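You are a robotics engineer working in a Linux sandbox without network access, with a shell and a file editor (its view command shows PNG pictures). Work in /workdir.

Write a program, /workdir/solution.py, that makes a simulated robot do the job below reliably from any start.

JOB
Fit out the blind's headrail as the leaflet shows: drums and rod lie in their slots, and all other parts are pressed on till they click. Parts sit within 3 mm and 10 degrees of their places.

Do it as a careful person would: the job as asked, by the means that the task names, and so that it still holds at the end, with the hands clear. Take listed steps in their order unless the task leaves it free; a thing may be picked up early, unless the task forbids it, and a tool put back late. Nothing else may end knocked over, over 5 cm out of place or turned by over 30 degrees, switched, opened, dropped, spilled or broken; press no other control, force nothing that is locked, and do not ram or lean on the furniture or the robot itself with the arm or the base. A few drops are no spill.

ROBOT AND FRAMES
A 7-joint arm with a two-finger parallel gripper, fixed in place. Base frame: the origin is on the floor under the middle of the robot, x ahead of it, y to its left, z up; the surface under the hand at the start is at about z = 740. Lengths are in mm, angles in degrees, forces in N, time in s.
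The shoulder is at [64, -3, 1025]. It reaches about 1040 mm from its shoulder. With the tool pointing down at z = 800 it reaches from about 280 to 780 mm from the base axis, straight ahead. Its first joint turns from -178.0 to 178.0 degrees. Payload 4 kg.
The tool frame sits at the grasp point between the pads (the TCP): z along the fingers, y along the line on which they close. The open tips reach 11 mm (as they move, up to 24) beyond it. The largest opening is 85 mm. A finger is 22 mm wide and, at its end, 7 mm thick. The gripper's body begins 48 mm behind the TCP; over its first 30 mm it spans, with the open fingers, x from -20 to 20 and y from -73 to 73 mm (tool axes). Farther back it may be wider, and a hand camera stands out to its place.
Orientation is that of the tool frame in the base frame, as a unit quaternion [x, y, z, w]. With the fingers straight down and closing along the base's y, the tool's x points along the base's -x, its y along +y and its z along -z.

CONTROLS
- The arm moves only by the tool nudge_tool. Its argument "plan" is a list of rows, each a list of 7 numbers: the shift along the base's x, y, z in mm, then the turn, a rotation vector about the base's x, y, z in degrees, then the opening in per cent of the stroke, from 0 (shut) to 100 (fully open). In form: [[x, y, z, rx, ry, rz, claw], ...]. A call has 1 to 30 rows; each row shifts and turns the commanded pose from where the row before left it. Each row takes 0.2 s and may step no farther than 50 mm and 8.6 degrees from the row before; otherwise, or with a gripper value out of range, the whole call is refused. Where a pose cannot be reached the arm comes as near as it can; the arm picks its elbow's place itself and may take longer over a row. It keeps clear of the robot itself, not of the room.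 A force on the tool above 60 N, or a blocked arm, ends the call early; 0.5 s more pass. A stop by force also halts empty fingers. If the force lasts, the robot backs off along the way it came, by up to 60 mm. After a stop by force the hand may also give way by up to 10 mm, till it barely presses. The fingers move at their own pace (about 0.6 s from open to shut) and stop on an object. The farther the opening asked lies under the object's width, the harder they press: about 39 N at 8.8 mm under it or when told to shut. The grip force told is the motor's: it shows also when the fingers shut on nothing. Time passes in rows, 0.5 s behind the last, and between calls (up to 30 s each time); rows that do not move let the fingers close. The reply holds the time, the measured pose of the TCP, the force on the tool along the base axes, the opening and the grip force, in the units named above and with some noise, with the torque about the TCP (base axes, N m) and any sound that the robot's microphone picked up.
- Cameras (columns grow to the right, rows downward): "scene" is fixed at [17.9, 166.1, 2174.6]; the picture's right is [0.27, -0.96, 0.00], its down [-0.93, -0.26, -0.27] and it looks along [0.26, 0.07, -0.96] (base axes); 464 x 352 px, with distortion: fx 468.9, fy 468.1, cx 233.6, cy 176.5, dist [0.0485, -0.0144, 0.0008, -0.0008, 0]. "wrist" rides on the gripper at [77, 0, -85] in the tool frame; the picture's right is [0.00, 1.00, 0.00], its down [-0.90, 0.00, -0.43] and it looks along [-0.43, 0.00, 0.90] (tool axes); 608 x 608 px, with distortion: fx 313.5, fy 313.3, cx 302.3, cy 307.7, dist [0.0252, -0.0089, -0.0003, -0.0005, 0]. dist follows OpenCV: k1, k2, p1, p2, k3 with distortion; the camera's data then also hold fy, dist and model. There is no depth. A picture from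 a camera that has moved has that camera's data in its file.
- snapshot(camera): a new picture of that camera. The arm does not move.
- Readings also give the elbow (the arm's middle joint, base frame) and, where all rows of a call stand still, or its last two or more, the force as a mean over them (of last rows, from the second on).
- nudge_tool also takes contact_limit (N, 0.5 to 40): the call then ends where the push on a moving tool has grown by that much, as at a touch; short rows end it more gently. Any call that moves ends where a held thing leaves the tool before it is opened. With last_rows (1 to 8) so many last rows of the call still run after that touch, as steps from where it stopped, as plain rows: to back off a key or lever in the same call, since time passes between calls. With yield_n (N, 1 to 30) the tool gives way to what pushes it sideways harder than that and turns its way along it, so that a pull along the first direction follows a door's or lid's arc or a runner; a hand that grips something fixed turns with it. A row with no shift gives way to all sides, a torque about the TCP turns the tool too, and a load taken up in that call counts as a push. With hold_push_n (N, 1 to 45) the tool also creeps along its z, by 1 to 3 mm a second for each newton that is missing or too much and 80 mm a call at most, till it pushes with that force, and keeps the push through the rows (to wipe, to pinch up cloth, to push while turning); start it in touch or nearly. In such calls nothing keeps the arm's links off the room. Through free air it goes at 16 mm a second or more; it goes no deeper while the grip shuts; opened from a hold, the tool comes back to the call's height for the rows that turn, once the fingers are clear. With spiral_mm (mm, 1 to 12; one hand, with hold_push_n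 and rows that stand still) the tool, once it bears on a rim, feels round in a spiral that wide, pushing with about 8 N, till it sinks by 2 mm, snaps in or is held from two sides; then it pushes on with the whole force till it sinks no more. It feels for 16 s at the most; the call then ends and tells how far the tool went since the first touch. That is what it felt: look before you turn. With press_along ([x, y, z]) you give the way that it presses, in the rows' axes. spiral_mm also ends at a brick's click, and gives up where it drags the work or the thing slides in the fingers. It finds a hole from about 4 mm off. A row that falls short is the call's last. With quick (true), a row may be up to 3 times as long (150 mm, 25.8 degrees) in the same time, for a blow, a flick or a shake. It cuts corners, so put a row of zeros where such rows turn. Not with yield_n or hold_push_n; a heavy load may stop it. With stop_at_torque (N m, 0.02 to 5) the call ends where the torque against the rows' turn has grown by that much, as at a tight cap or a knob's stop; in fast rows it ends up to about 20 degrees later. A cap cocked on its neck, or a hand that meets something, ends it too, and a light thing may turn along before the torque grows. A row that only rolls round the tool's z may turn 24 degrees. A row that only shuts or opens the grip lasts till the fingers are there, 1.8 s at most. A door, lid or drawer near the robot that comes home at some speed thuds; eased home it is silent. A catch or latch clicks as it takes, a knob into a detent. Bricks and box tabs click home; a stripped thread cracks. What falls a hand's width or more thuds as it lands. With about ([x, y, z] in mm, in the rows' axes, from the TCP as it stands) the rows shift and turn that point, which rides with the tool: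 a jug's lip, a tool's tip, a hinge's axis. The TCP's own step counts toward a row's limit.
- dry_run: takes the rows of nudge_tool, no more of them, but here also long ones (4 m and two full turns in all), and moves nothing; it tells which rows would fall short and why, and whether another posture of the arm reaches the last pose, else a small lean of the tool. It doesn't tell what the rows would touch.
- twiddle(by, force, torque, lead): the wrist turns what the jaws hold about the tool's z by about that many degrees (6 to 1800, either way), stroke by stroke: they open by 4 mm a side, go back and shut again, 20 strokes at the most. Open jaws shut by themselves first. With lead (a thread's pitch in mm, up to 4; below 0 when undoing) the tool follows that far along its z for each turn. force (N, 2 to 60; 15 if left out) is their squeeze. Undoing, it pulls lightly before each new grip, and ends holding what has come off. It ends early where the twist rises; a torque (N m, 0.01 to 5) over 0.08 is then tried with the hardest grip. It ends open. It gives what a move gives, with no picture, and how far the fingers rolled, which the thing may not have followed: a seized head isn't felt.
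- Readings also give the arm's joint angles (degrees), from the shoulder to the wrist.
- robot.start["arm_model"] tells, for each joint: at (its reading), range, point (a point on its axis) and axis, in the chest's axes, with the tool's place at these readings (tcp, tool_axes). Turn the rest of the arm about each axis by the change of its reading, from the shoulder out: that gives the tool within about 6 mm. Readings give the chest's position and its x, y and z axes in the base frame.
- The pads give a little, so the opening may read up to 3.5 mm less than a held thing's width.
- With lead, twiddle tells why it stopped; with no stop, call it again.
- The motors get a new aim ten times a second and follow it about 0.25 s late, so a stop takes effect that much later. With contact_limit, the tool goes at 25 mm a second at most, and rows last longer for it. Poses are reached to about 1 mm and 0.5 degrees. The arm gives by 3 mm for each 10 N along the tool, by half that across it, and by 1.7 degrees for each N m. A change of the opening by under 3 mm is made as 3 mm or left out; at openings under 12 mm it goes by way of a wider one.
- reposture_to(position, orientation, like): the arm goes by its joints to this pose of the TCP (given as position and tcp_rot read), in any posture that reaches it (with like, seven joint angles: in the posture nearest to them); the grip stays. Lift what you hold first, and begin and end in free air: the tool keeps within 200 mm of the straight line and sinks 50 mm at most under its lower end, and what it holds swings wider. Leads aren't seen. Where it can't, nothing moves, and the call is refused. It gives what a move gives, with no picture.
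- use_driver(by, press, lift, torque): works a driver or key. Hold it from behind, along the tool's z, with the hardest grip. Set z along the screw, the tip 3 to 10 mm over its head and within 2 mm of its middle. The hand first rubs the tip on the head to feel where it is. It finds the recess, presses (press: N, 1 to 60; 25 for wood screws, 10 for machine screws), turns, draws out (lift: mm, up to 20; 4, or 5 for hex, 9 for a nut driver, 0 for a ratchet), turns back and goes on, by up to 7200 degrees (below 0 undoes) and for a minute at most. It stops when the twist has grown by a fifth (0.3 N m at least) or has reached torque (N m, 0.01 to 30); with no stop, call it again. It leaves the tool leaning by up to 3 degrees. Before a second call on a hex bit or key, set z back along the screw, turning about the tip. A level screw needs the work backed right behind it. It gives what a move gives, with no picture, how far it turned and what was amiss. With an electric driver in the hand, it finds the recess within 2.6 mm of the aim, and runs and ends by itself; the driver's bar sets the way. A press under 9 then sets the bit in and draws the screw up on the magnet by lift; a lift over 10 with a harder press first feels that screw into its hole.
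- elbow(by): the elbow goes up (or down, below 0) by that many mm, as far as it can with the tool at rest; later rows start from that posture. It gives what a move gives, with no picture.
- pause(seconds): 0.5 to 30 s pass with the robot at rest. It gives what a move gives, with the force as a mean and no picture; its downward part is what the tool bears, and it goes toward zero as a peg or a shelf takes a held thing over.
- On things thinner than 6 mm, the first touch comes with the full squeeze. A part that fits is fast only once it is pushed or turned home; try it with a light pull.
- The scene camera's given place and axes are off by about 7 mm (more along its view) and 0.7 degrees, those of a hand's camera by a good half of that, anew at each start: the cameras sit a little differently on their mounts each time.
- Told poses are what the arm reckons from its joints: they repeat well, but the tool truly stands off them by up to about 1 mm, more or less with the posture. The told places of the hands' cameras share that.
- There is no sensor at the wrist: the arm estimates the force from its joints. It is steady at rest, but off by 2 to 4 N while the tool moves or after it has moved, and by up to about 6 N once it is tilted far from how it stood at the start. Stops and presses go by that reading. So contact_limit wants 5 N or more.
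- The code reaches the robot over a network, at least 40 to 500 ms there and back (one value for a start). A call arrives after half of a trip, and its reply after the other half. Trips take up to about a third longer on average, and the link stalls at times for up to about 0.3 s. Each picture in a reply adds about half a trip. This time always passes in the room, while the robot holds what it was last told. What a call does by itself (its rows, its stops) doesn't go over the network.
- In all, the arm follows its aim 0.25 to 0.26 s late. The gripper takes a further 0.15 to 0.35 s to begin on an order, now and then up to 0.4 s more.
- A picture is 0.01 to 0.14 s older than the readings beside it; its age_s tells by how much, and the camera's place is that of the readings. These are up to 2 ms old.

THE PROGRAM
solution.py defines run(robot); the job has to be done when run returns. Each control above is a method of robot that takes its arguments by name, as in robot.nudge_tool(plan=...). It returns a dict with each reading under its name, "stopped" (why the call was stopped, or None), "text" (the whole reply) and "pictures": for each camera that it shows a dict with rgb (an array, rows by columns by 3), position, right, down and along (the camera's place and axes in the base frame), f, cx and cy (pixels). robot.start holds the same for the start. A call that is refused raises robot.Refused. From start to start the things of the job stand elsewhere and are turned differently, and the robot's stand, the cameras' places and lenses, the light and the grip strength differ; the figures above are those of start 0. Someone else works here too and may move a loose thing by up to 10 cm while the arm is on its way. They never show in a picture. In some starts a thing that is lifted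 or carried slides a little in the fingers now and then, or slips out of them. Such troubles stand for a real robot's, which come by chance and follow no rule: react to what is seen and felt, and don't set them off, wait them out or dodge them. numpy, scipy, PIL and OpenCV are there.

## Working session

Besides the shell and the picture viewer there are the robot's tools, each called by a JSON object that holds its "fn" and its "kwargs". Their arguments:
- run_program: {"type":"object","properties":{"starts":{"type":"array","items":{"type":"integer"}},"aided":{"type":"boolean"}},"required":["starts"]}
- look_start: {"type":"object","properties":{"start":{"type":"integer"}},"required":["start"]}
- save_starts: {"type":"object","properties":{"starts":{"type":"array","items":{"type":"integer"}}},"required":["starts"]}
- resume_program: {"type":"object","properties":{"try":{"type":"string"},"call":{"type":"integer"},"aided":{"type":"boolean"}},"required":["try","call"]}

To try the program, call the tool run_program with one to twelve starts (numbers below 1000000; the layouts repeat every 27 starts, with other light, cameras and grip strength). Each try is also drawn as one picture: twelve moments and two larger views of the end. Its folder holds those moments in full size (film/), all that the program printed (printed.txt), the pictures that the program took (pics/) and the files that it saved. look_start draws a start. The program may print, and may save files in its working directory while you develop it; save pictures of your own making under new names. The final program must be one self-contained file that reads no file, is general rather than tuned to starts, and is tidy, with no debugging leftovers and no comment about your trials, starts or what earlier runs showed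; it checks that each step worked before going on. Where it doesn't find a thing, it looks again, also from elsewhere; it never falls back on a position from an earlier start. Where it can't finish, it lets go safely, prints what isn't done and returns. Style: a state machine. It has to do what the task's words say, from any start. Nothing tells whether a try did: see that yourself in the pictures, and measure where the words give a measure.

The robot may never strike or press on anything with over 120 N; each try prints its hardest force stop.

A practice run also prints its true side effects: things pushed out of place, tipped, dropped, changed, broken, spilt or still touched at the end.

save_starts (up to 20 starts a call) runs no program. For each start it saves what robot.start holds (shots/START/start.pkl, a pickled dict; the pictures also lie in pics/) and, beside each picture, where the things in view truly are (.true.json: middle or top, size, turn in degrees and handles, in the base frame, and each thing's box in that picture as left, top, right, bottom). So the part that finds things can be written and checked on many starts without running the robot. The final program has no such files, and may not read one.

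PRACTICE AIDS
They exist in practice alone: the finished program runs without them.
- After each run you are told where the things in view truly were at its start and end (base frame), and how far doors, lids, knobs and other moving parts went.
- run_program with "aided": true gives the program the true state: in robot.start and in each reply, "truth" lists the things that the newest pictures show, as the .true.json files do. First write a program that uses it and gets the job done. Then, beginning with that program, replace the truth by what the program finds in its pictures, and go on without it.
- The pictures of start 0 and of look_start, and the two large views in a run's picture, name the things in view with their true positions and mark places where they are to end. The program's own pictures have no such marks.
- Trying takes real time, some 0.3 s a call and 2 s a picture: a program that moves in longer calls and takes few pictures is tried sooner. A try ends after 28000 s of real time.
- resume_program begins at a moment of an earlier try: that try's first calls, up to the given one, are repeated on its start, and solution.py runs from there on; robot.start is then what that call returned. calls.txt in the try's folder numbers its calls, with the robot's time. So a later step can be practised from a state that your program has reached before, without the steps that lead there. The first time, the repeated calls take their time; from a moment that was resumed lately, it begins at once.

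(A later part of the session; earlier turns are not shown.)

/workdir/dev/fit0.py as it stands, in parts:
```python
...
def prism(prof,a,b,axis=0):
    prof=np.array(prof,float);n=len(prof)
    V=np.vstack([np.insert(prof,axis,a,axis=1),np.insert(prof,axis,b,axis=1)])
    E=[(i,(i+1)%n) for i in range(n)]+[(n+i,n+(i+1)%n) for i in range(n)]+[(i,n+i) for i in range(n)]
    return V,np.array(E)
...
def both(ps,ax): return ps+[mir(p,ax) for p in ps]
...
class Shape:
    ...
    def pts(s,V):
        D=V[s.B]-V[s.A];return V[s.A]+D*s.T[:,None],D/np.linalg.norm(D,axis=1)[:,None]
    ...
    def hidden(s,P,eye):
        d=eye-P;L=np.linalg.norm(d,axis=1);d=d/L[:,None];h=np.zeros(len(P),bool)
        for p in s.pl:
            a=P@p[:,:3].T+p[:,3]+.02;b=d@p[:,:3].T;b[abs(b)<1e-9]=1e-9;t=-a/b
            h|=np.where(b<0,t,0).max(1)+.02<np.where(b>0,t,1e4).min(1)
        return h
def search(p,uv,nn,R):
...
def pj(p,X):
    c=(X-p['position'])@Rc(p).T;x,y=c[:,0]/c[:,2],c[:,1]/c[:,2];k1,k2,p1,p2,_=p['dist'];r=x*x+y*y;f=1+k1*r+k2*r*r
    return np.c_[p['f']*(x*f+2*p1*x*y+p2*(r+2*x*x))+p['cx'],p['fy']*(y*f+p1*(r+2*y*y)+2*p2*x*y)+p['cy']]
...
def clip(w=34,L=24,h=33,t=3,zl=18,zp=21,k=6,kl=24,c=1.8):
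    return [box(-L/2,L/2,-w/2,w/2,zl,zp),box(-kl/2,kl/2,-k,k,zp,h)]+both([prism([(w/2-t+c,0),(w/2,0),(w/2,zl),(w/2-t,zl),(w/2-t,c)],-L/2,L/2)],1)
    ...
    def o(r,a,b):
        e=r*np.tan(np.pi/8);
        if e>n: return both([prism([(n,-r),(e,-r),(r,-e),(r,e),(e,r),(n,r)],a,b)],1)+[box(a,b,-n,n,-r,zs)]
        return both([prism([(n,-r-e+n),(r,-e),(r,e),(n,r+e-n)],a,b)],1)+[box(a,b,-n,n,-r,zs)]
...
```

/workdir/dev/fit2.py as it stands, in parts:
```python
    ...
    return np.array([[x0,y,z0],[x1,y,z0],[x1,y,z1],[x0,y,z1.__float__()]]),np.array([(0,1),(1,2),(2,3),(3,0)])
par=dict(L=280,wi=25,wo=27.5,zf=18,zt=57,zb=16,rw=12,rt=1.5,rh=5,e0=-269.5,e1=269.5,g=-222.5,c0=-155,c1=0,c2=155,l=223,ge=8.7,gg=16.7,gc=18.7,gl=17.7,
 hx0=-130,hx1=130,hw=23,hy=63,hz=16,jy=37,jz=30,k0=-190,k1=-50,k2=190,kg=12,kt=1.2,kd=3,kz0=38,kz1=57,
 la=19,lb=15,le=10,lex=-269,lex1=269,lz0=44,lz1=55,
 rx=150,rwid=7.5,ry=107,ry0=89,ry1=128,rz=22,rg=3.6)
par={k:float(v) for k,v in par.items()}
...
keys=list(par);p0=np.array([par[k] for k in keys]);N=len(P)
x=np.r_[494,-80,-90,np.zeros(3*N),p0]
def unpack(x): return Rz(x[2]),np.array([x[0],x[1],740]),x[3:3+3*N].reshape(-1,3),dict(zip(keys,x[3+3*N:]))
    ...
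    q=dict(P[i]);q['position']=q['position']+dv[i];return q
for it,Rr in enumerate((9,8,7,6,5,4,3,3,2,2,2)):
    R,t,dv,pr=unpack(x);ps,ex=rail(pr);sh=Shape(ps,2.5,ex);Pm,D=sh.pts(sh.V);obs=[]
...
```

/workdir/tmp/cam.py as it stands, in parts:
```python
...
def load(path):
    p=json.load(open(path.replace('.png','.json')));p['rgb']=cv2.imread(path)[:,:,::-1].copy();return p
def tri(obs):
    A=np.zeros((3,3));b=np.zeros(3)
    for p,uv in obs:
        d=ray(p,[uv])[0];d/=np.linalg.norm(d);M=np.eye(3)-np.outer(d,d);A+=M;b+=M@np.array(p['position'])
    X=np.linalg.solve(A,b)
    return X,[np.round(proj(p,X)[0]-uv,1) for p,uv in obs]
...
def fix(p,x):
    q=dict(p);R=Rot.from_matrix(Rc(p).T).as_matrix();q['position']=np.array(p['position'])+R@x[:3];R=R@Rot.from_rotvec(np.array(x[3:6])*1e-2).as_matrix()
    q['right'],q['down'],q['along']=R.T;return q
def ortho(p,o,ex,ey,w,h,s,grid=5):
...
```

```bash
cd /workdir; d=$(ls -d runs/* | tail -1); echo $d; cut -c1-330 $d/printed.txt; ls $d/pics | grep png | tr '\n' ' '
```

```text
runs/006_start4
jump 5.1 [-0.2  0.3 -0.2] [-53.  27.   0. 100.  -0.  53.  52.] [-51.9, 27.1, 1.1, 100.1, -0.8, 52.9, 53.5] None
80 68.4 7.2
60 51.2 9.8
40 34.0 12.2
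20 17.2 14.8
10 8.4 17.4
5 3.6 20.1
0 0.0 22.4
100 85.2 25.4
[ 406.5 -349.7  984.1] [-0.4299  0.0027 -0.9029] [-0.0018 -1.     -0.0022] 0.048 dict_keys(['stopped', 'text', 'taken', 'truth', 'pictures'])
[ 406.5 -349.7  984.1] [-0.4299  0.0028 -0.9029] [-0.0018 -1.     -0.0022] 0.032 dict_keys(['stopped', 'text', 'taken', 'truth', 'pictures'])
[ 406.5 -349.7  984.1] [-0.4299  0.0028 -0.9029] [-0.0018 -1.     -0.0022] 0.039 dict_keys(['stopped', 'text', 'taken', 'truth', 'pictures'])
t: 29.0 | position: [330.0, -349.8, 900.1] | tcp_rot: [1.0, -0.001, 0.0, -0.001] | force: [1.1, 0.0, 1.0] | mean force: [1.17, -0.03, 0.93] | ft_torque: [-0.07, 0.14, 0.01] | opening: 85.2 | gripper_force: 0.1
t: 30.3 | position: [330.0, -349.8, 900.1] | tcp_rot: [1.0, -0.001, 0.0, -0.001] | force: [1.1, 0.0, 1.0] | mean force: [1.17, -0.02, 0.91] | ft_torque: [-0.07, 0.14, 0.01] | opening: 85.2 | gripper_force: 0.0
t: 31.7 | position: [330.0, -349.8, 900.1] | tcp_rot: [1.0, -0.001, 0.0, -0.001] | force: [1.2, 0.0, 0.9] | mean force: [1.17, -0.03, 0.9] | ft_torque: [-0.07, 0.13, 0.01] | opening: 85.2 | gripper_force: 0.0
no ik [ 400.    0. 1350.]
no ik [ 400.    0. 1350.]
jump 37.9 [-0.7 -0.1  0.5] [ 37.  20.   0. 118.  -0.  42. -25.] [36.3, 19.5, -1.8, 118.0, 1.2, 42.4, -27.0] None
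t: 41.5 | position: [339.6, 216.1, 773.5] | tcp_rot: [0.994, 0.106, 0.001, 0.001] | force: [1.8, -2.0, 1.4] | ft_torque: [0.25, 0.26, 0.03] | opening: 47.2 | gripper_force: 0.2
t: 43.3 | position: [339.6, 216.1, 773.7] | tcp_rot: [0.994, 0.106, 0.002, 0.001] | force: [1.8, -2.0, 1.6] | mean force: [1.81, -1.96, 1.45] | ft_torque: [0.25, 0.26, 0.02] | opening: 34.0 | gripper_force: 41.5
t: 45.1 | position: [340.2, 215.8, 850.6] | tcp_rot: [0.994, 0.107, 0.002, 0.001] | force: [2.0, -0.7, -0.1] | ft_torque: [0.07, 0.43, -0.17] | opening: 34.0 | gripper_force: 41.9
t: 49.2 | position: [494.8, 76.5, 836.0] | tcp_rot: [1.0, -0.001, -0.001, 0.0] | force: [1.5, -0.1, 1.1] | mean force: [1.7, -0.11, 0.79] | ft_torque: [0.05, 0.32, 0.02] | opening: 34.0 | gripper_force: 42.2
t: 52.1 | position: [494.4, 75.1, 799.9] | tcp_rot: [1.0, -0.001, -0.001, 0.0] | force: [1.4, -1.3, 1.0] | ft_torque: [0.26, 0.14, -0.11] | opening: 34.0 | gripper_force: 41.7
t: 54.0 | position: [494.8, 75.1, 798.8] | tcp_rot: [1.0, -0.001, -0.001, 0.0] | force: [1.6, -1.2, 0.8] | mean force: [1.62, -1.24, 0.74] | ft_torque: [0.2, 0.29, 0.0] | opening: 34.0 | gripper_force: 42.0 []
t: 55.5 | position: [494.6, 75.1, 797.9] | tcp_rot: [1.0, -0.001, -0.001, 0.0] | force: [1.7, -1.1, 0.7] | mean force: [1.77, -1.21, 0.66] | ft_torque: [0.17, 0.28, -0.04] | opening: 34.0 | gripper_force: 41.9 []
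t: 57.0 | position: [494.7, 75.0, 797.0] | tcp_rot: [1.0, -0.001, -0.001, 0.0] | force: [1.9, -1.1, 0.7] | mean force: [1.92, -1.11, 0.65] | ft_torque: [0.19, 0.24, -0.16] | opening: 34.0 | gripper_force: 41.5 []
t: 58.5 | position: [494.7, 75.1, 795.9] | tcp_rot: [1.0, -0.001, -0.001, 0.0] | force: [2.2, -1.0, 0.6] | mean force: [2.22, -0.92, 0.68] | ft_torque: [0.25, 0.3, -0.16] | opening: 34.0 | gripper_force: 42.5 []
t: 60.0 | position: [494.7, 75.1, 793.7] | tcp_rot: [1.0, -0.001, -0.001, 0.0] | force: [2.1, -0.8, 0.6] | mean force: [1.9, -0.75, 0.6] | ft_torque: [0.18, 0.09, 0.08] | opening: 34.0 | gripper_force: 41.8 []
t: 61.4 | position: [494.7, 75.2, 793.0] | tcp_rot: [1.0, -0.001, -0.001, 0.0] | force: [1.7, -0.7, 1.4] | mean force: [1.6, -0.66, 1.32] | ft_torque: [0.1, 0.15, -0.11] | opening: 34.0 | gripper_force: 41.3 []
t: 62.9 | position: [494.8, 75.2, 793.0] | tcp_rot: [1.0, -0.001, -0.001, 0.001] | force: [1.3, -0.7, 3.4] | mean force: [1.21, -0.68, 3.27] | ft_torque: [0.08, 0.16, -0.11] | opening: 34.0 | gripper_force: 41.6 []
t: 64.3 | position: [494.8, 75.2, 792.9] | tcp_rot: [1.0, -0.001, -0.001, 0.001] | force: [0.6, -0.7, 5.4] | mean force: [0.68, -0.77, 5.51] | ft_torque: [0.06, 0.16, -0.11] | opening: 34.0 | gripper_force: 42.0 []
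t: 65.8 | position: [494.8, 75.2, 792.9] | tcp_rot: [1.0, -0.001, -0.001, 0.001] | force: [0.1, -0.8, 7.5] | mean force: [0.14, -0.86, 7.56] | ft_torque: [0.07, 0.2, -0.12] | opening: 34.0 | gripper_force: 42.2 []
t: 67.2 | position: [494.9, 75.3, 792.8] | tcp_rot: [1.0, -0.001, 0.0, 0.0] | force: [-1.0, -1.1, 11.8] | mean force: [-0.94, -1.1, 11.37] | ft_torque: [0.07, 0.23, -0.12] | opening: 34.0 | gripper_force: 41.8 []
t: 68.7 | position: [494.9, 75.3, 792.8] | tcp_rot: [1.0, -0.001, 0.0, 0.0] | force: [-1.6, -1.2, 13.9] | mean force: [-1.54, -1.22, 13.64] | ft_torque: [0.07, 0.24, -0.11] | opening: 34.0 | gripper_force: 41.6 []
t: 70.2 | position: [495.0, 75.3, 792.7] | tcp_rot: [1.0, -0.001, 0.0, 0.0] | force: [-2.1, -1.3, 15.9] | mean force: [-2.13, -1.37, 15.93] | ft_torque: [0.05, 0.25, -0.11] | opening: 34.0 | gripper_force: 41.3 []
t: 71.7 | position: [495.0, 75.4, 792.7] | tcp_rot: [1.0, -0.001, 0.0, 0.0] | force: [-2.6, -1.6, 17.9] | mean force: [-2.67, -1.52, 17.91] | ft_torque: [0.07, 0.28, -0.1] | opening: 34.0 | gripper_force: 41.9 []
t: 73.2 | position: [494.4, 75.4, 791.9] | tcp_rot: [1.0, -0.001, 0.0, 0.001] | force: [-4.1, -1.3, 18.5] | mean force: [-4.0, -1.39, 18.34] | ft_torque: [-0.01, 0.19, -0.1] | opening: 34.0 | gripper_force: 42.0 | heard: snap []
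t: 74.6 | position: [494.4, 75.4, 791.8] | tcp_rot: [1.0, -0.001, 0.0, 0.001] | force: [-3.4, -1.3, 20.0] | mean force: [-3.43, -1.33, 20.02] | ft_torque: [0.01, 0.24, -0.09] | opening: 34.0 | gripper_force: 41.8 []
t: 76.1 | position: [494.4, 75.4, 791.8] | tcp_rot: [1.0, -0.001, 0.0, 0.001] | force: [-6.2, -1.7, 24.8] | mean force: [-6.13, -1.72, 24.69] | ft_torque: [0.01, 0.24, -0.11] | opening: 34.0 | gripper_force: 42.1 []
off [ 0.  0. -4.] t: 78.1
position: [494.4, 75.4, 791.8]
tcp_rot: [1.0, -0.001, 0.0, 0.0]
force: [-2.3, -1.2, 15.8]
mean force: [-2.26, -1.19, 15.78]
ft_torque: [0.05, 0.21, -0.11]
opening: 34.0
gripper_force: 41.7
joint angles: [11.8, 37.8, 3.1, 106.7, -3.1, 35.6, -6.9]
elbow: [314.1, 47.1, 1356.8]
joints allow a turn about the tool's z of: [220.0, -240.0]
chest position: [-0.4, -0.2, 1024.9]
chest axes: [[1.0, 0.0, 0.0003], [0.0, 1.0, 0.0001], [-0.0003, -0.0001, 1.0]]
t: 78.1 | position: [494.4, 75.4, 791.8] | tcp_rot: [1.0, -0.001, 0.0, 0.0] | force: [-2.3, -1.2, 15.8] | mean force: [-2.26, -1.19, 15.78] | ft_torque: [0.05, 0.21, -0.11] | opening: 34.0 | gripper_force: 41.7
t: 80.5 | position: [494.4, 75.4, 791.8] | tcp_rot: [1.0, -0.002, 0.0, 0.0] | force: [1.8, -0.5, 0.6] | mean force: [1.75, -0.47, 0.76] | ft_torque: [0.11, 0.16, -0.02] | opening: 44.0 | gripper_force: 0.0
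off [-0.1 -0.4 -6.3] t: 81.9
position: [494.3, 75.0, 845.5]
tcp_rot: [1.0, -0.002, 0.001, 0.0]
force: [1.7, -1.2, 0.7]
ft_torque: [0.3, 0.12, -0.08]
opening: 44.0
gripper_force: 0.0
joint angles: [12.0, 31.9, 3.5, 104.3, -2.6, 43.8, -7.4]
elbow: [279.1, 41.0, 1382.1]
joints allow a turn about the tool's z of: [220.0, -240.0]
chest position: [-0.1, -0.2, 1024.9]
chest axes: [[1.0, 0.0, 0.0], [0.0, 1.0, 0.0], [0.0, 0.0, 1.0]]
t: 88.9 | position: [292.7, -196.6, 771.2] | tcp_rot: [0.984, 0.177, -0.003, -0.004] | force: [1.7, -1.2, 1.8] | ft_torque: [0.16, 0.1, 0.09] | opening: 39.2 | gripper_force: 0.1
t: 90.9 | position: [292.6, -196.6, 771.3] | tcp_rot: [0.984, 0.177, -0.002, -0.003] | force: [1.8, -1.7, 2.2] | mean force: [1.73, -1.4, 2.08] | ft_torque: [0.32, 0.13, -0.03] | opening: 27.2 | gripper_force: 41.5
t: 96.9 | position: [495.2, 74.9, 830.5] | tcp_rot: [0.707, 0.707, 0.0, -0.004] | force: [2.4, 0.0, 1.5] | mean force: [2.23, -0.05, 1.31] | ft_torque: [0.07, 0.26, -0.04] | opening: 27.2 | gripper_force: 41.7
STOP stopped in row 7: the force on the tool changed by as much as was asked; the commanded pose now lies on the row's line, as far along as the tool got
off [ 0.   0.  21.7] t: 99.8
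position: [494.8, 75.5, 811.7]
tcp_rot: [0.707, 0.707, -0.003, -0.001]
force: [3.0, -1.5, 2.0]
ft_torque: [0.2, 0.42, -0.01]
opening: 27.2
gripper_force: 41.8
joint angles: [-3.1, 37.7, -19.1, 104.9, 18.0, 40.7, 63.9]
elbow: [315.0, -19.1, 1358.9]
joints allow a turn about the tool's z of: [310.0, -150.0]
chest position: [-0.1, -0.2, 1024.9]
chest axes: [[1.0, 0.0, 0.0], [0.0, 1.0, 0.0], [0.0, 0.0, 1.0]]
stopped in row 7: the force on the tool changed by as much as was asked; the commanded pose now lies on the row's line, as far along as the tool got
t: 99.8 | position: [494.8, 75.5, 811.7] | tcp_rot: [0.707, 0.707, -0.003, -0.001] | force: [3.0, -1.5, 2.0] | ft_torque: [0.2, 0.42, -0.01] | opening: 27.2 | gripper_force: 41.8 | stopped in row 7: the force on the tool changed by as much as was asked; the commanded pose now lies on the row's line, as far along as the tool got
t: 102.4 | position: [494.6, 75.1, 811.7] | tcp_rot: [0.707, 0.707, -0.003, -0.001] | force: [1.4, 1.1, 0.4] | mean force: [2.32, 0.18, 1.5] | ft_torque: [0.2, -0.07, 0.03] | opening: 30.8 | gripper_force: 0.1
000_scene.png 000_wrist.png 004_wrist.png 006_wrist.png 009_wrist.png 011_wrist.png 014_wrist.png 016_wrist.png 018_wrist.png 021_wrist.png 022_wrist.png 023_wrist.png 024_wrist.png 029_scene.png 030_scene.png 037_wrist.png 039_wrist.png 043_wrist.png 045_wrist.png 066_wrist.png 071_wrist.png 077_wrist.png 082_wrist.png 085_wrist.png 088_wrist.png 
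```

```bash
cd /workdir; python3 -c "
import cv2,glob,numpy as np
L=lambda n:cv2.resize(cv2.imread(f'runs/006_start4/pics/{n:03d}_wrist.png')[170:520,130:480],(600,600),interpolation=cv2.INTER_CUBIC)
ims=[L(n) for n in (43,66,71,82,85,88)]
cv2.imwrite('tmp/a.png',np.vstack([np.hstack(ims[r*3:r*3+3]) for r in range(2)]))
L=lambda n:(255*(cv2.imread(f'runs/006_start4/pics/{n:03d}_wrist.png')[280:]/255.)**.6).astype(np.uint8)
ims=[L(n) for n in (21,4,6,9,11,18)]
cv2.imwrite('tmp/b.png',np.vstack([np.hstack(ims[r*3:r*3+3]) for r in range(2)]+[np.hstack([cv2.resize(cv2.imread(f'shots/{s}/pics/000_scene.png')[y:y+152,x:x+152],(608,608),interpolation=cv2.INTER_CUBIC) for s,x,y in ((14,300,70),(17,270,130),(20,240,0))])]))
"
```

```text
(no output)
```

View /workdir/tmp/a.png

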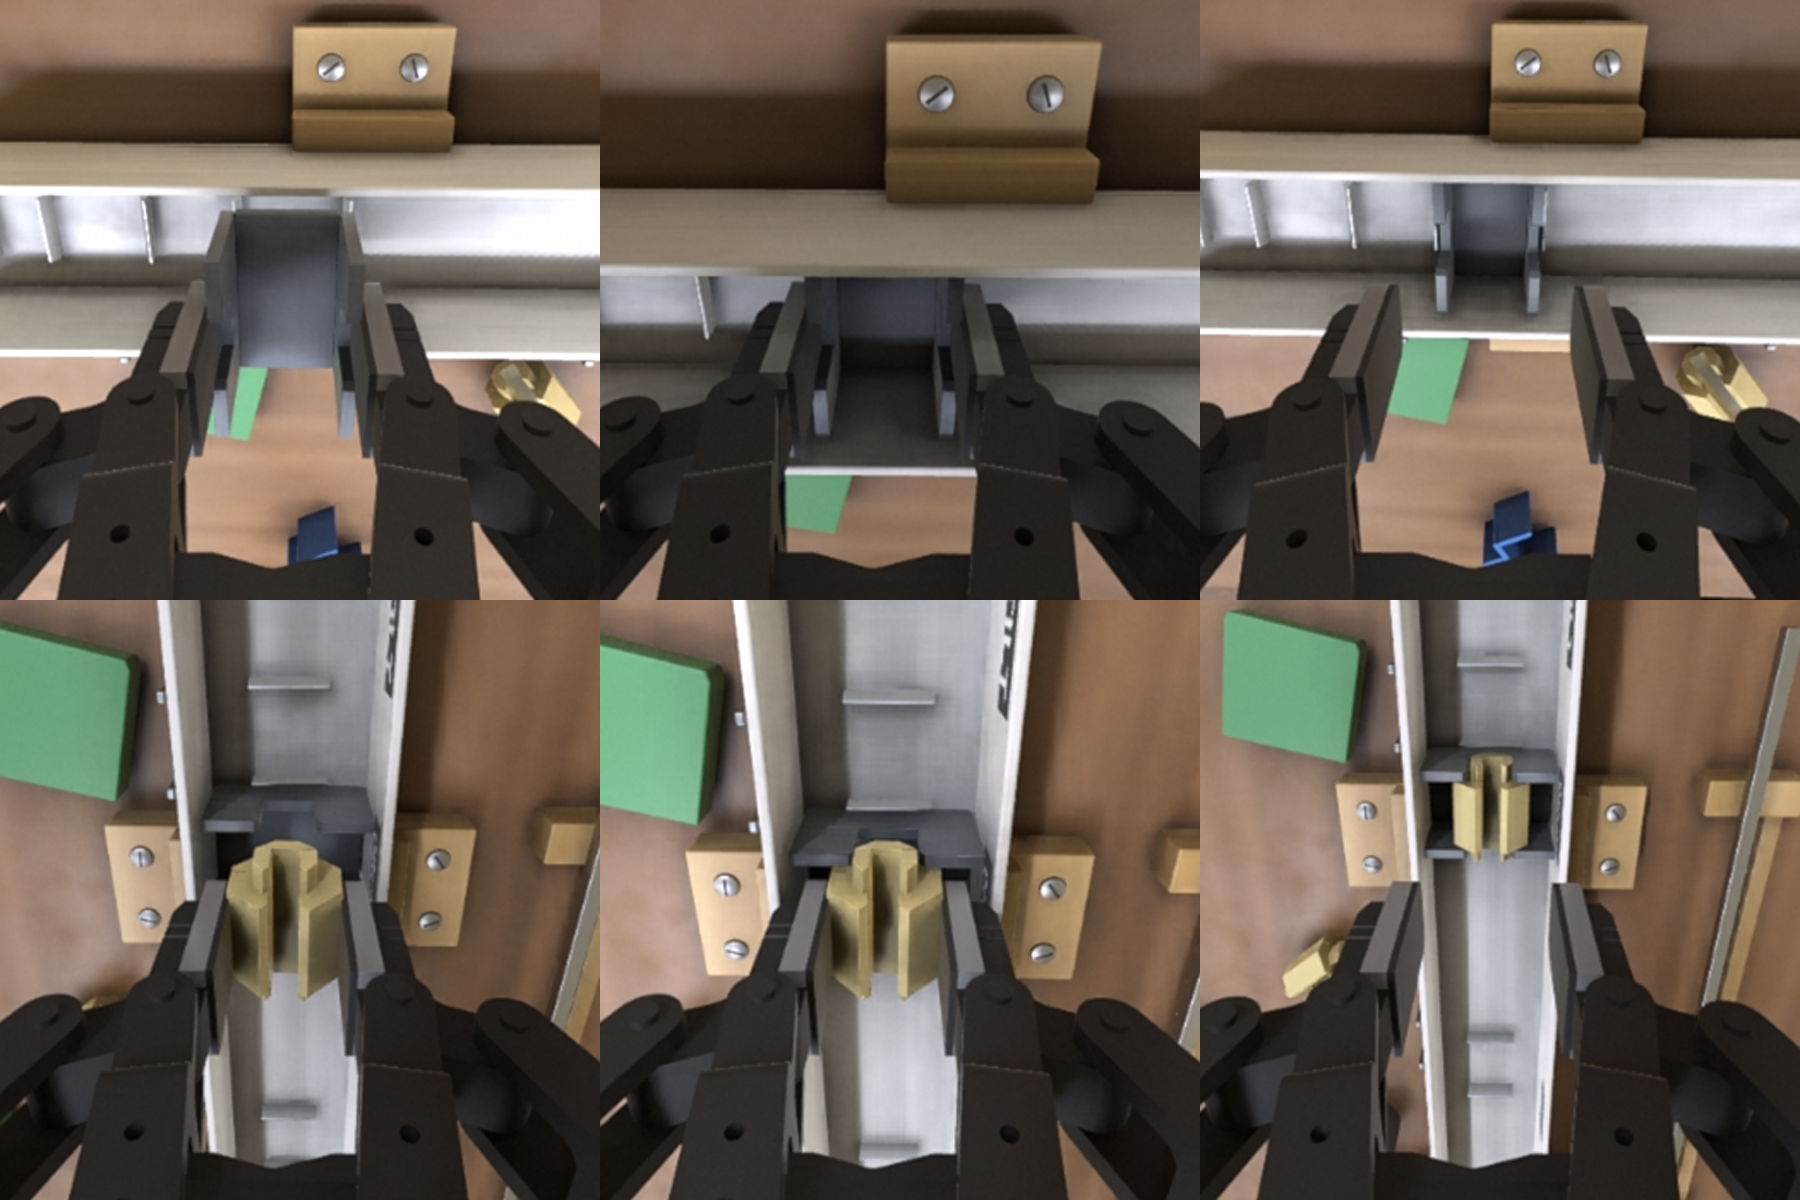

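View /workdir/tmp/b.png

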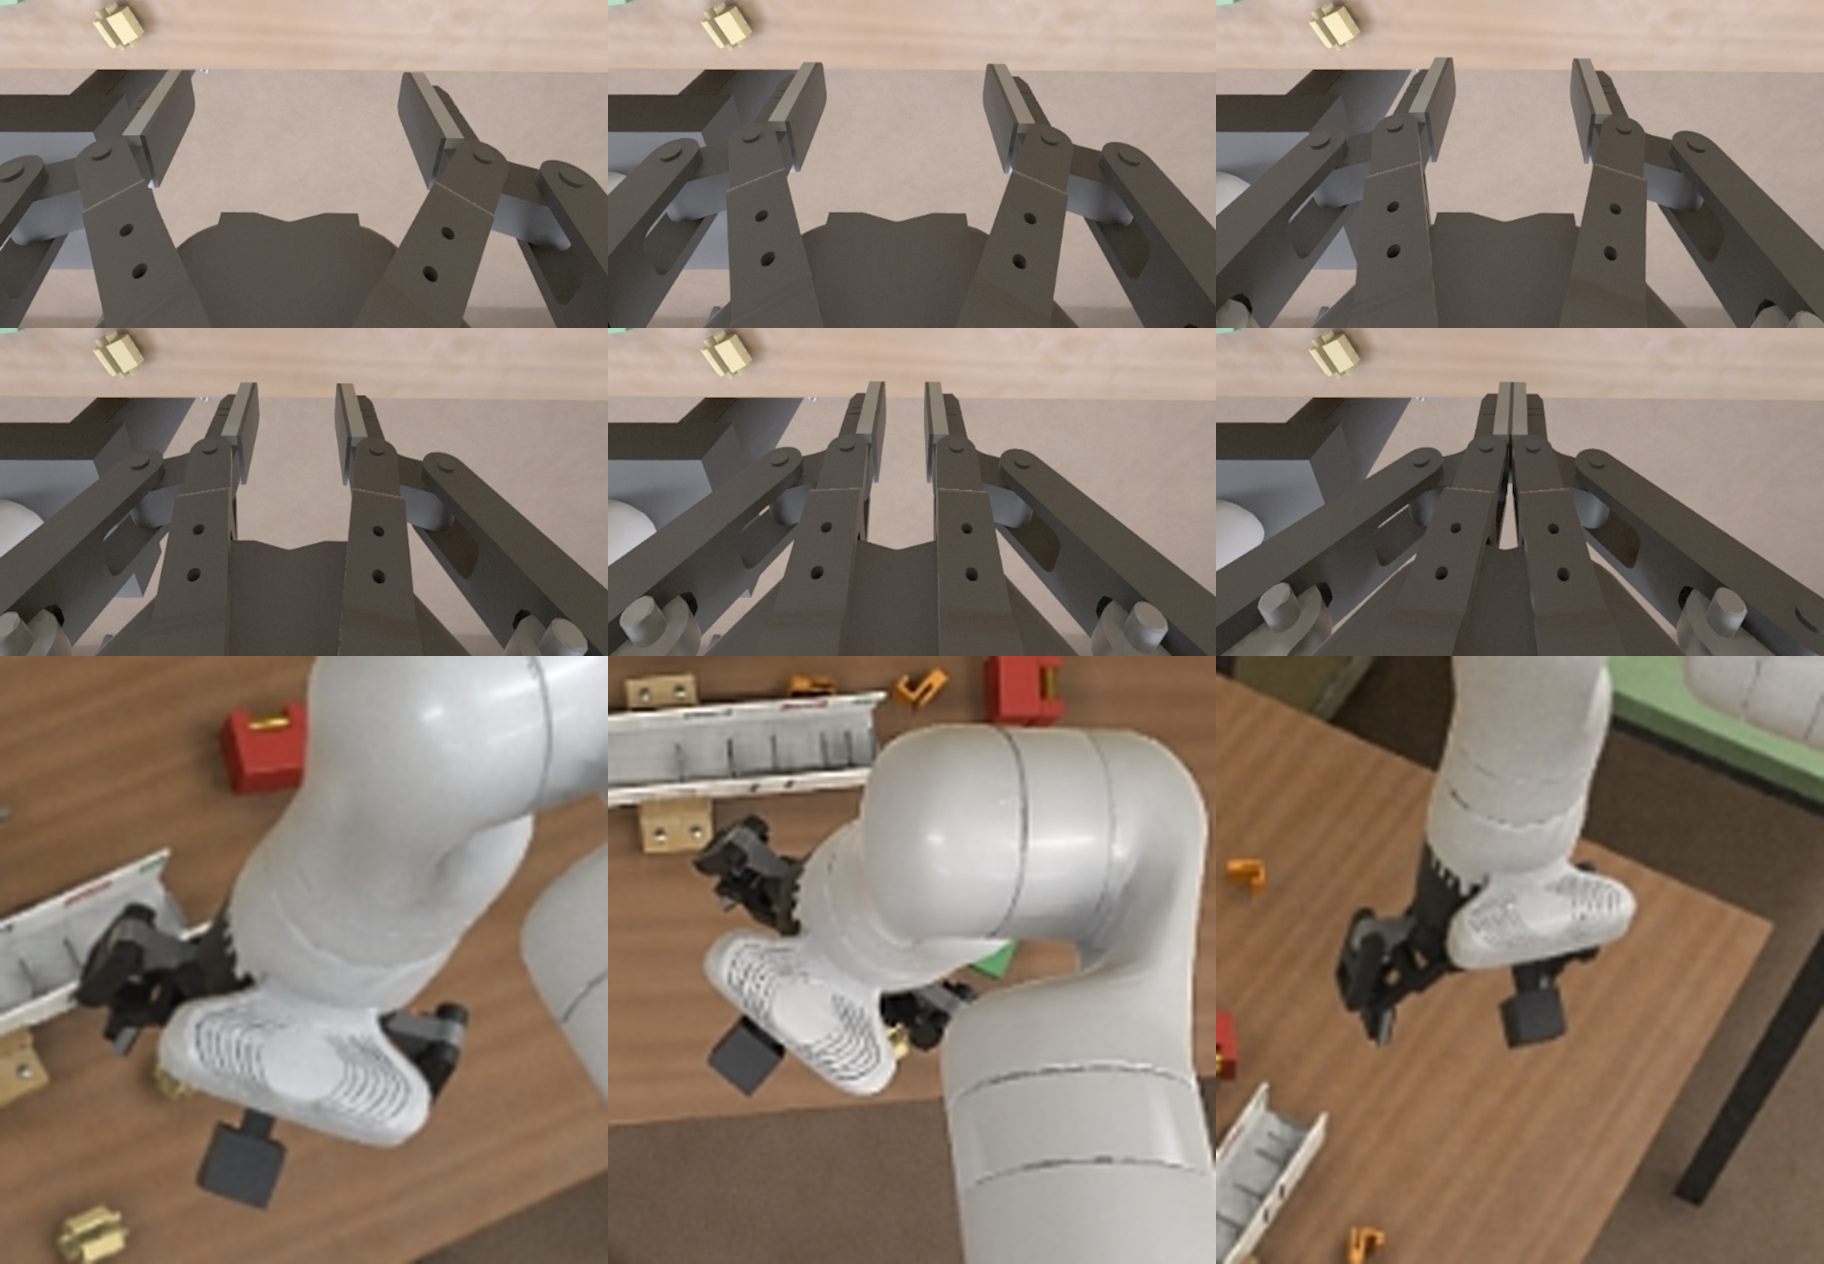

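```bash
cd /workdir; cat > dev/fit3.py <<'E'
import sys;sys.path.insert(0,'dev')
from fit0 import *
cal=np.load('tmp/cal4b.npy')
NS={21:85.2,4:68.4,6:51.2,9:34,11:17.2,14:8.4}
s=.43;c=np.sqrt(1-s*s)
P=[]
for n in NS:
    p=load(f'runs/006_start4/pics/{n:03d}_wrist.png');p.update(position=np.array([76.85,0,-84.6]),right=[0,1,0],down=[-c,0,-s],along=[-s,0,c]);P.append(fix(p,cal))
print(P[0]['position'])
par=dict(x0=-11,x1=11,t=7.5,dy=0,dw=0,L=37.5,c=1.5,cz=5,**{f'z{i}':11+np.sqrt(57.5**2-(37-(85.4-w)/2)**2)-44 for i,w in enumerate(NS.values())})
def pads(p,i,w):
    g=type('o',(),p);z=p[f'z{i}'];pr=[(g.x0,z-g.L),(g.x1,z-g.L),(g.x1,z-g.cz),(g.x1-g.c,z),(g.x0+g.c,z),(g.x0,z-g.cz)]
    return [(V+[0,g.dy,0],E) for V,E in both([prism(pr,w/2+g.dw,w/2+g.t,1)],1)]
keys=list(par);x=p0=np.array([float(par[k]) for k in keys]);W=list(NS.values());print(np.round(x,1))
for Rr in (6,5,4,3,2,2,2):
    pr=dict(zip(keys,x));obs=[];SH=[]
    for i,q in enumerate(P):
        sh=Shape(pads(pr,i,W[i]),1);Pm,D=sh.pts(sh.V);idx=np.where(~sh.hidden(Pm,q['position'])&((Pm[:,0]>0)|(Pm[:,2]>pr[f'z{i}']-20)))[0];SH.append(sh)
        uv=pj(q,Pm[idx]);tg=pj(q,Pm[idx]+D[idx])-uv;tg/=np.linalg.norm(tg,axis=1)[:,None];nn=np.c_[-tg[:,1],tg[:,0]];d,g=search(q,uv,nn,Rr);obs.append((idx,uv+nn*d[:,None],nn,np.clip(g/.06,0,1)*(g>.02)))
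    def res(x):
        pr=dict(zip(keys,x));return np.r_[np.concatenate([((pj(P[i],SH[i].pts(np.vstack([v for v,e in pads(pr,i,W[i])]))[0][o[0]])-o[1])*o[2]).sum(1)*o[3] for i,o in enumerate(obs)]),(x-p0)*.3]
    r=least_squares(res,x,loss='cauchy',f_scale=Rr*.25);x=r.x
print(dict(zip(keys,np.round(x,2).tolist())),np.median(abs(r.fun)))
ims=[]
for i in (0,3):
    q=P[i];sh=SH[i];Pm,D=sh.pts(sh.V);uv=pj(q,Pm[~sh.hidden(Pm,q['position'])]);o=cv2.resize((255*(q['rgb'][310:530,20:380,::-1]/255)**.5).astype(np.uint8),None,fx=4,fy=4,interpolation=cv2.INTER_CUBIC)
    for u in (uv-[20,310])*4+1.5: cv2.circle(o,tuple(int(round(a*8)) for a in u),8,(0,0,255),-1,cv2.LINE_AA,3)
    ims.append(o)
cv2.imwrite('tmp/a.png',np.vstack(ims))
E
python3 dev/fit3.py
sed -i 's/rt=1.5,rh=5,e0=-269.5,e1=269.5,g=-222.5/rt=1.5,rh=7,e0=-269,e1=269,g=-222/; s/k0=-190,k1=-50,k2=190,kg=12,kt=1.2/k0=-195,k1=-50,k2=195,kg=12,kt=1.0/; s/la=19,lb=15,le=10,lex=-269,lex1=269,lz0=44,lz1=55/la=17,lb=16,le=10,lex=-270,lex1=270,lz0=41,lz1=53/; s/wi=25,wo=27.5/wi=25.8,wo=28.4/;s/hw=23,hy=63,hz=16,jy=37,jz=30/hw=25,hy=65,hz=15,jy=40,jz=26/; s/ry=107,ry0=89,ry1=128,rz=22,rg=3.6/ry=107,ry0=90,ry1=130,rz=16,rg=0/; s/(9,8,7,6,5,4,3,3,2,2,2)/(3,2,2,1.5,1.5,1.5,1.5)/; s/494,-80,-90/494.8,-79.5,-89.93/' dev/fit2.py; sed -i "s#tmp/a.png#tmp/b.png#" dev/fit2.py; python3 dev/fit2.py | tail -2 | head -1
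python3 - <<'E'
import sys;sys.path.insert(0,'tmp')
from cam import *
x=np.load('tmp/cal4b.npy');L=lambda n:fix(load(f'runs/004_start4/pics/{n:03d}_wrist.png'),x)
tl=tri([(L(7),(399,305)),(L(10),(592,307)),(L(5),(498,301))])[0];tr=tri([(L(12),(20,302)),(L(15),(125,305)),(L(5),(107,298))])[0];bl=tri([(L(27),(320,31)),(L(29),(582,31))])[0];print(tl,tr,bl)
d=(tr-tl)/np.linalg.norm(tr-tl);up=(tl-bl)/np.linalg.norm(tl-bl);print(np.linalg.norm(tr-tl),np.linalg.norm(tl-bl),d@up,np.degrees(np.arccos(up[2])))
q=fix(load('runs/005_start4/pics/030_wrist.png'),x);q2=fix(load('runs/005_start4/pics/028_wrist.png'),x)
cv2.imwrite('tmp/c.png',np.vstack([ortho(q,bl+d*336+up*55,d,up,150,36,12,0),ortho(q2,bl+d*190+up*55,d,up,150,50,12,0)]))
E
```

```text
[ 78.50487584   3.05693248 -95.59701484]
[-11.   11.    7.5   0.    0.   37.5   1.5   5.   11.1  16.9  20.9  23.4
  24.4  24.5]
{'x0': -10.85, 'x1': 11.0, 't': 6.77, 'dy': 0.04, 'dw': 0.13, 'L': 37.42, 'c': 2.92, 'cz': 3.4, 'z0': 10.47, 'z1': 16.36, 'z2': 20.28, 'z3': 22.53, 'z4': 23.66, 'z5': 23.69} 0.13704125902704828
{'L': 279.7, 'wi': 25.8, 'wo': 28.4, 'zf': 18.4, 'zt': 56.5, 'zb': 14.8, 'rw': 11.9, 'rt': 1.3, 'rh': 6.5, 'e0': -269.0, 'e1': 268.9, 'g': -222.0, 'c0': -155.0, 'c1': -0.1, 'c2': 154.9, 'l': 223.1, 'ge': 8.8, 'gg': 16.7, 'gc': 18.7, 'gl': 17.0, 'hx0': -130.1, 'hx1': 130.0, 'hw': 24.8, 'hy': 64.8, 'hz': 14.9, 'jy': 39.8, 'jz': 25.6, 'k0': -195.0, 'k1': -49.9, 'k2': 194.8, 'kg': 12.3, 'kt': 0.9, 'kd': 2.5, 'kz0': 38.0, 'kz1': 56.8, 'la': 17.0, 'lb': 15.1, 'le': 9.8, 'lex': -269.8, 'lex1': 269.9, 'lz0': 41.0, 'lz1': 53.8, 'rx': 149.8, 'rwid': 8.0, 'ry': 106.4, 'ry0': 90.3, 'ry1': 129.9, 'rz': 15.3, 'rg': 0.2}
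[ 808.14757541  158.12575547 1004.95962328] [ 920.71830915 -249.38728222 1004.73954583] [662.53662394 117.25083071 745.53078097]
422.77546572208814 300.2942438412598 -0.0025412340005802267 30.2409043055156
```

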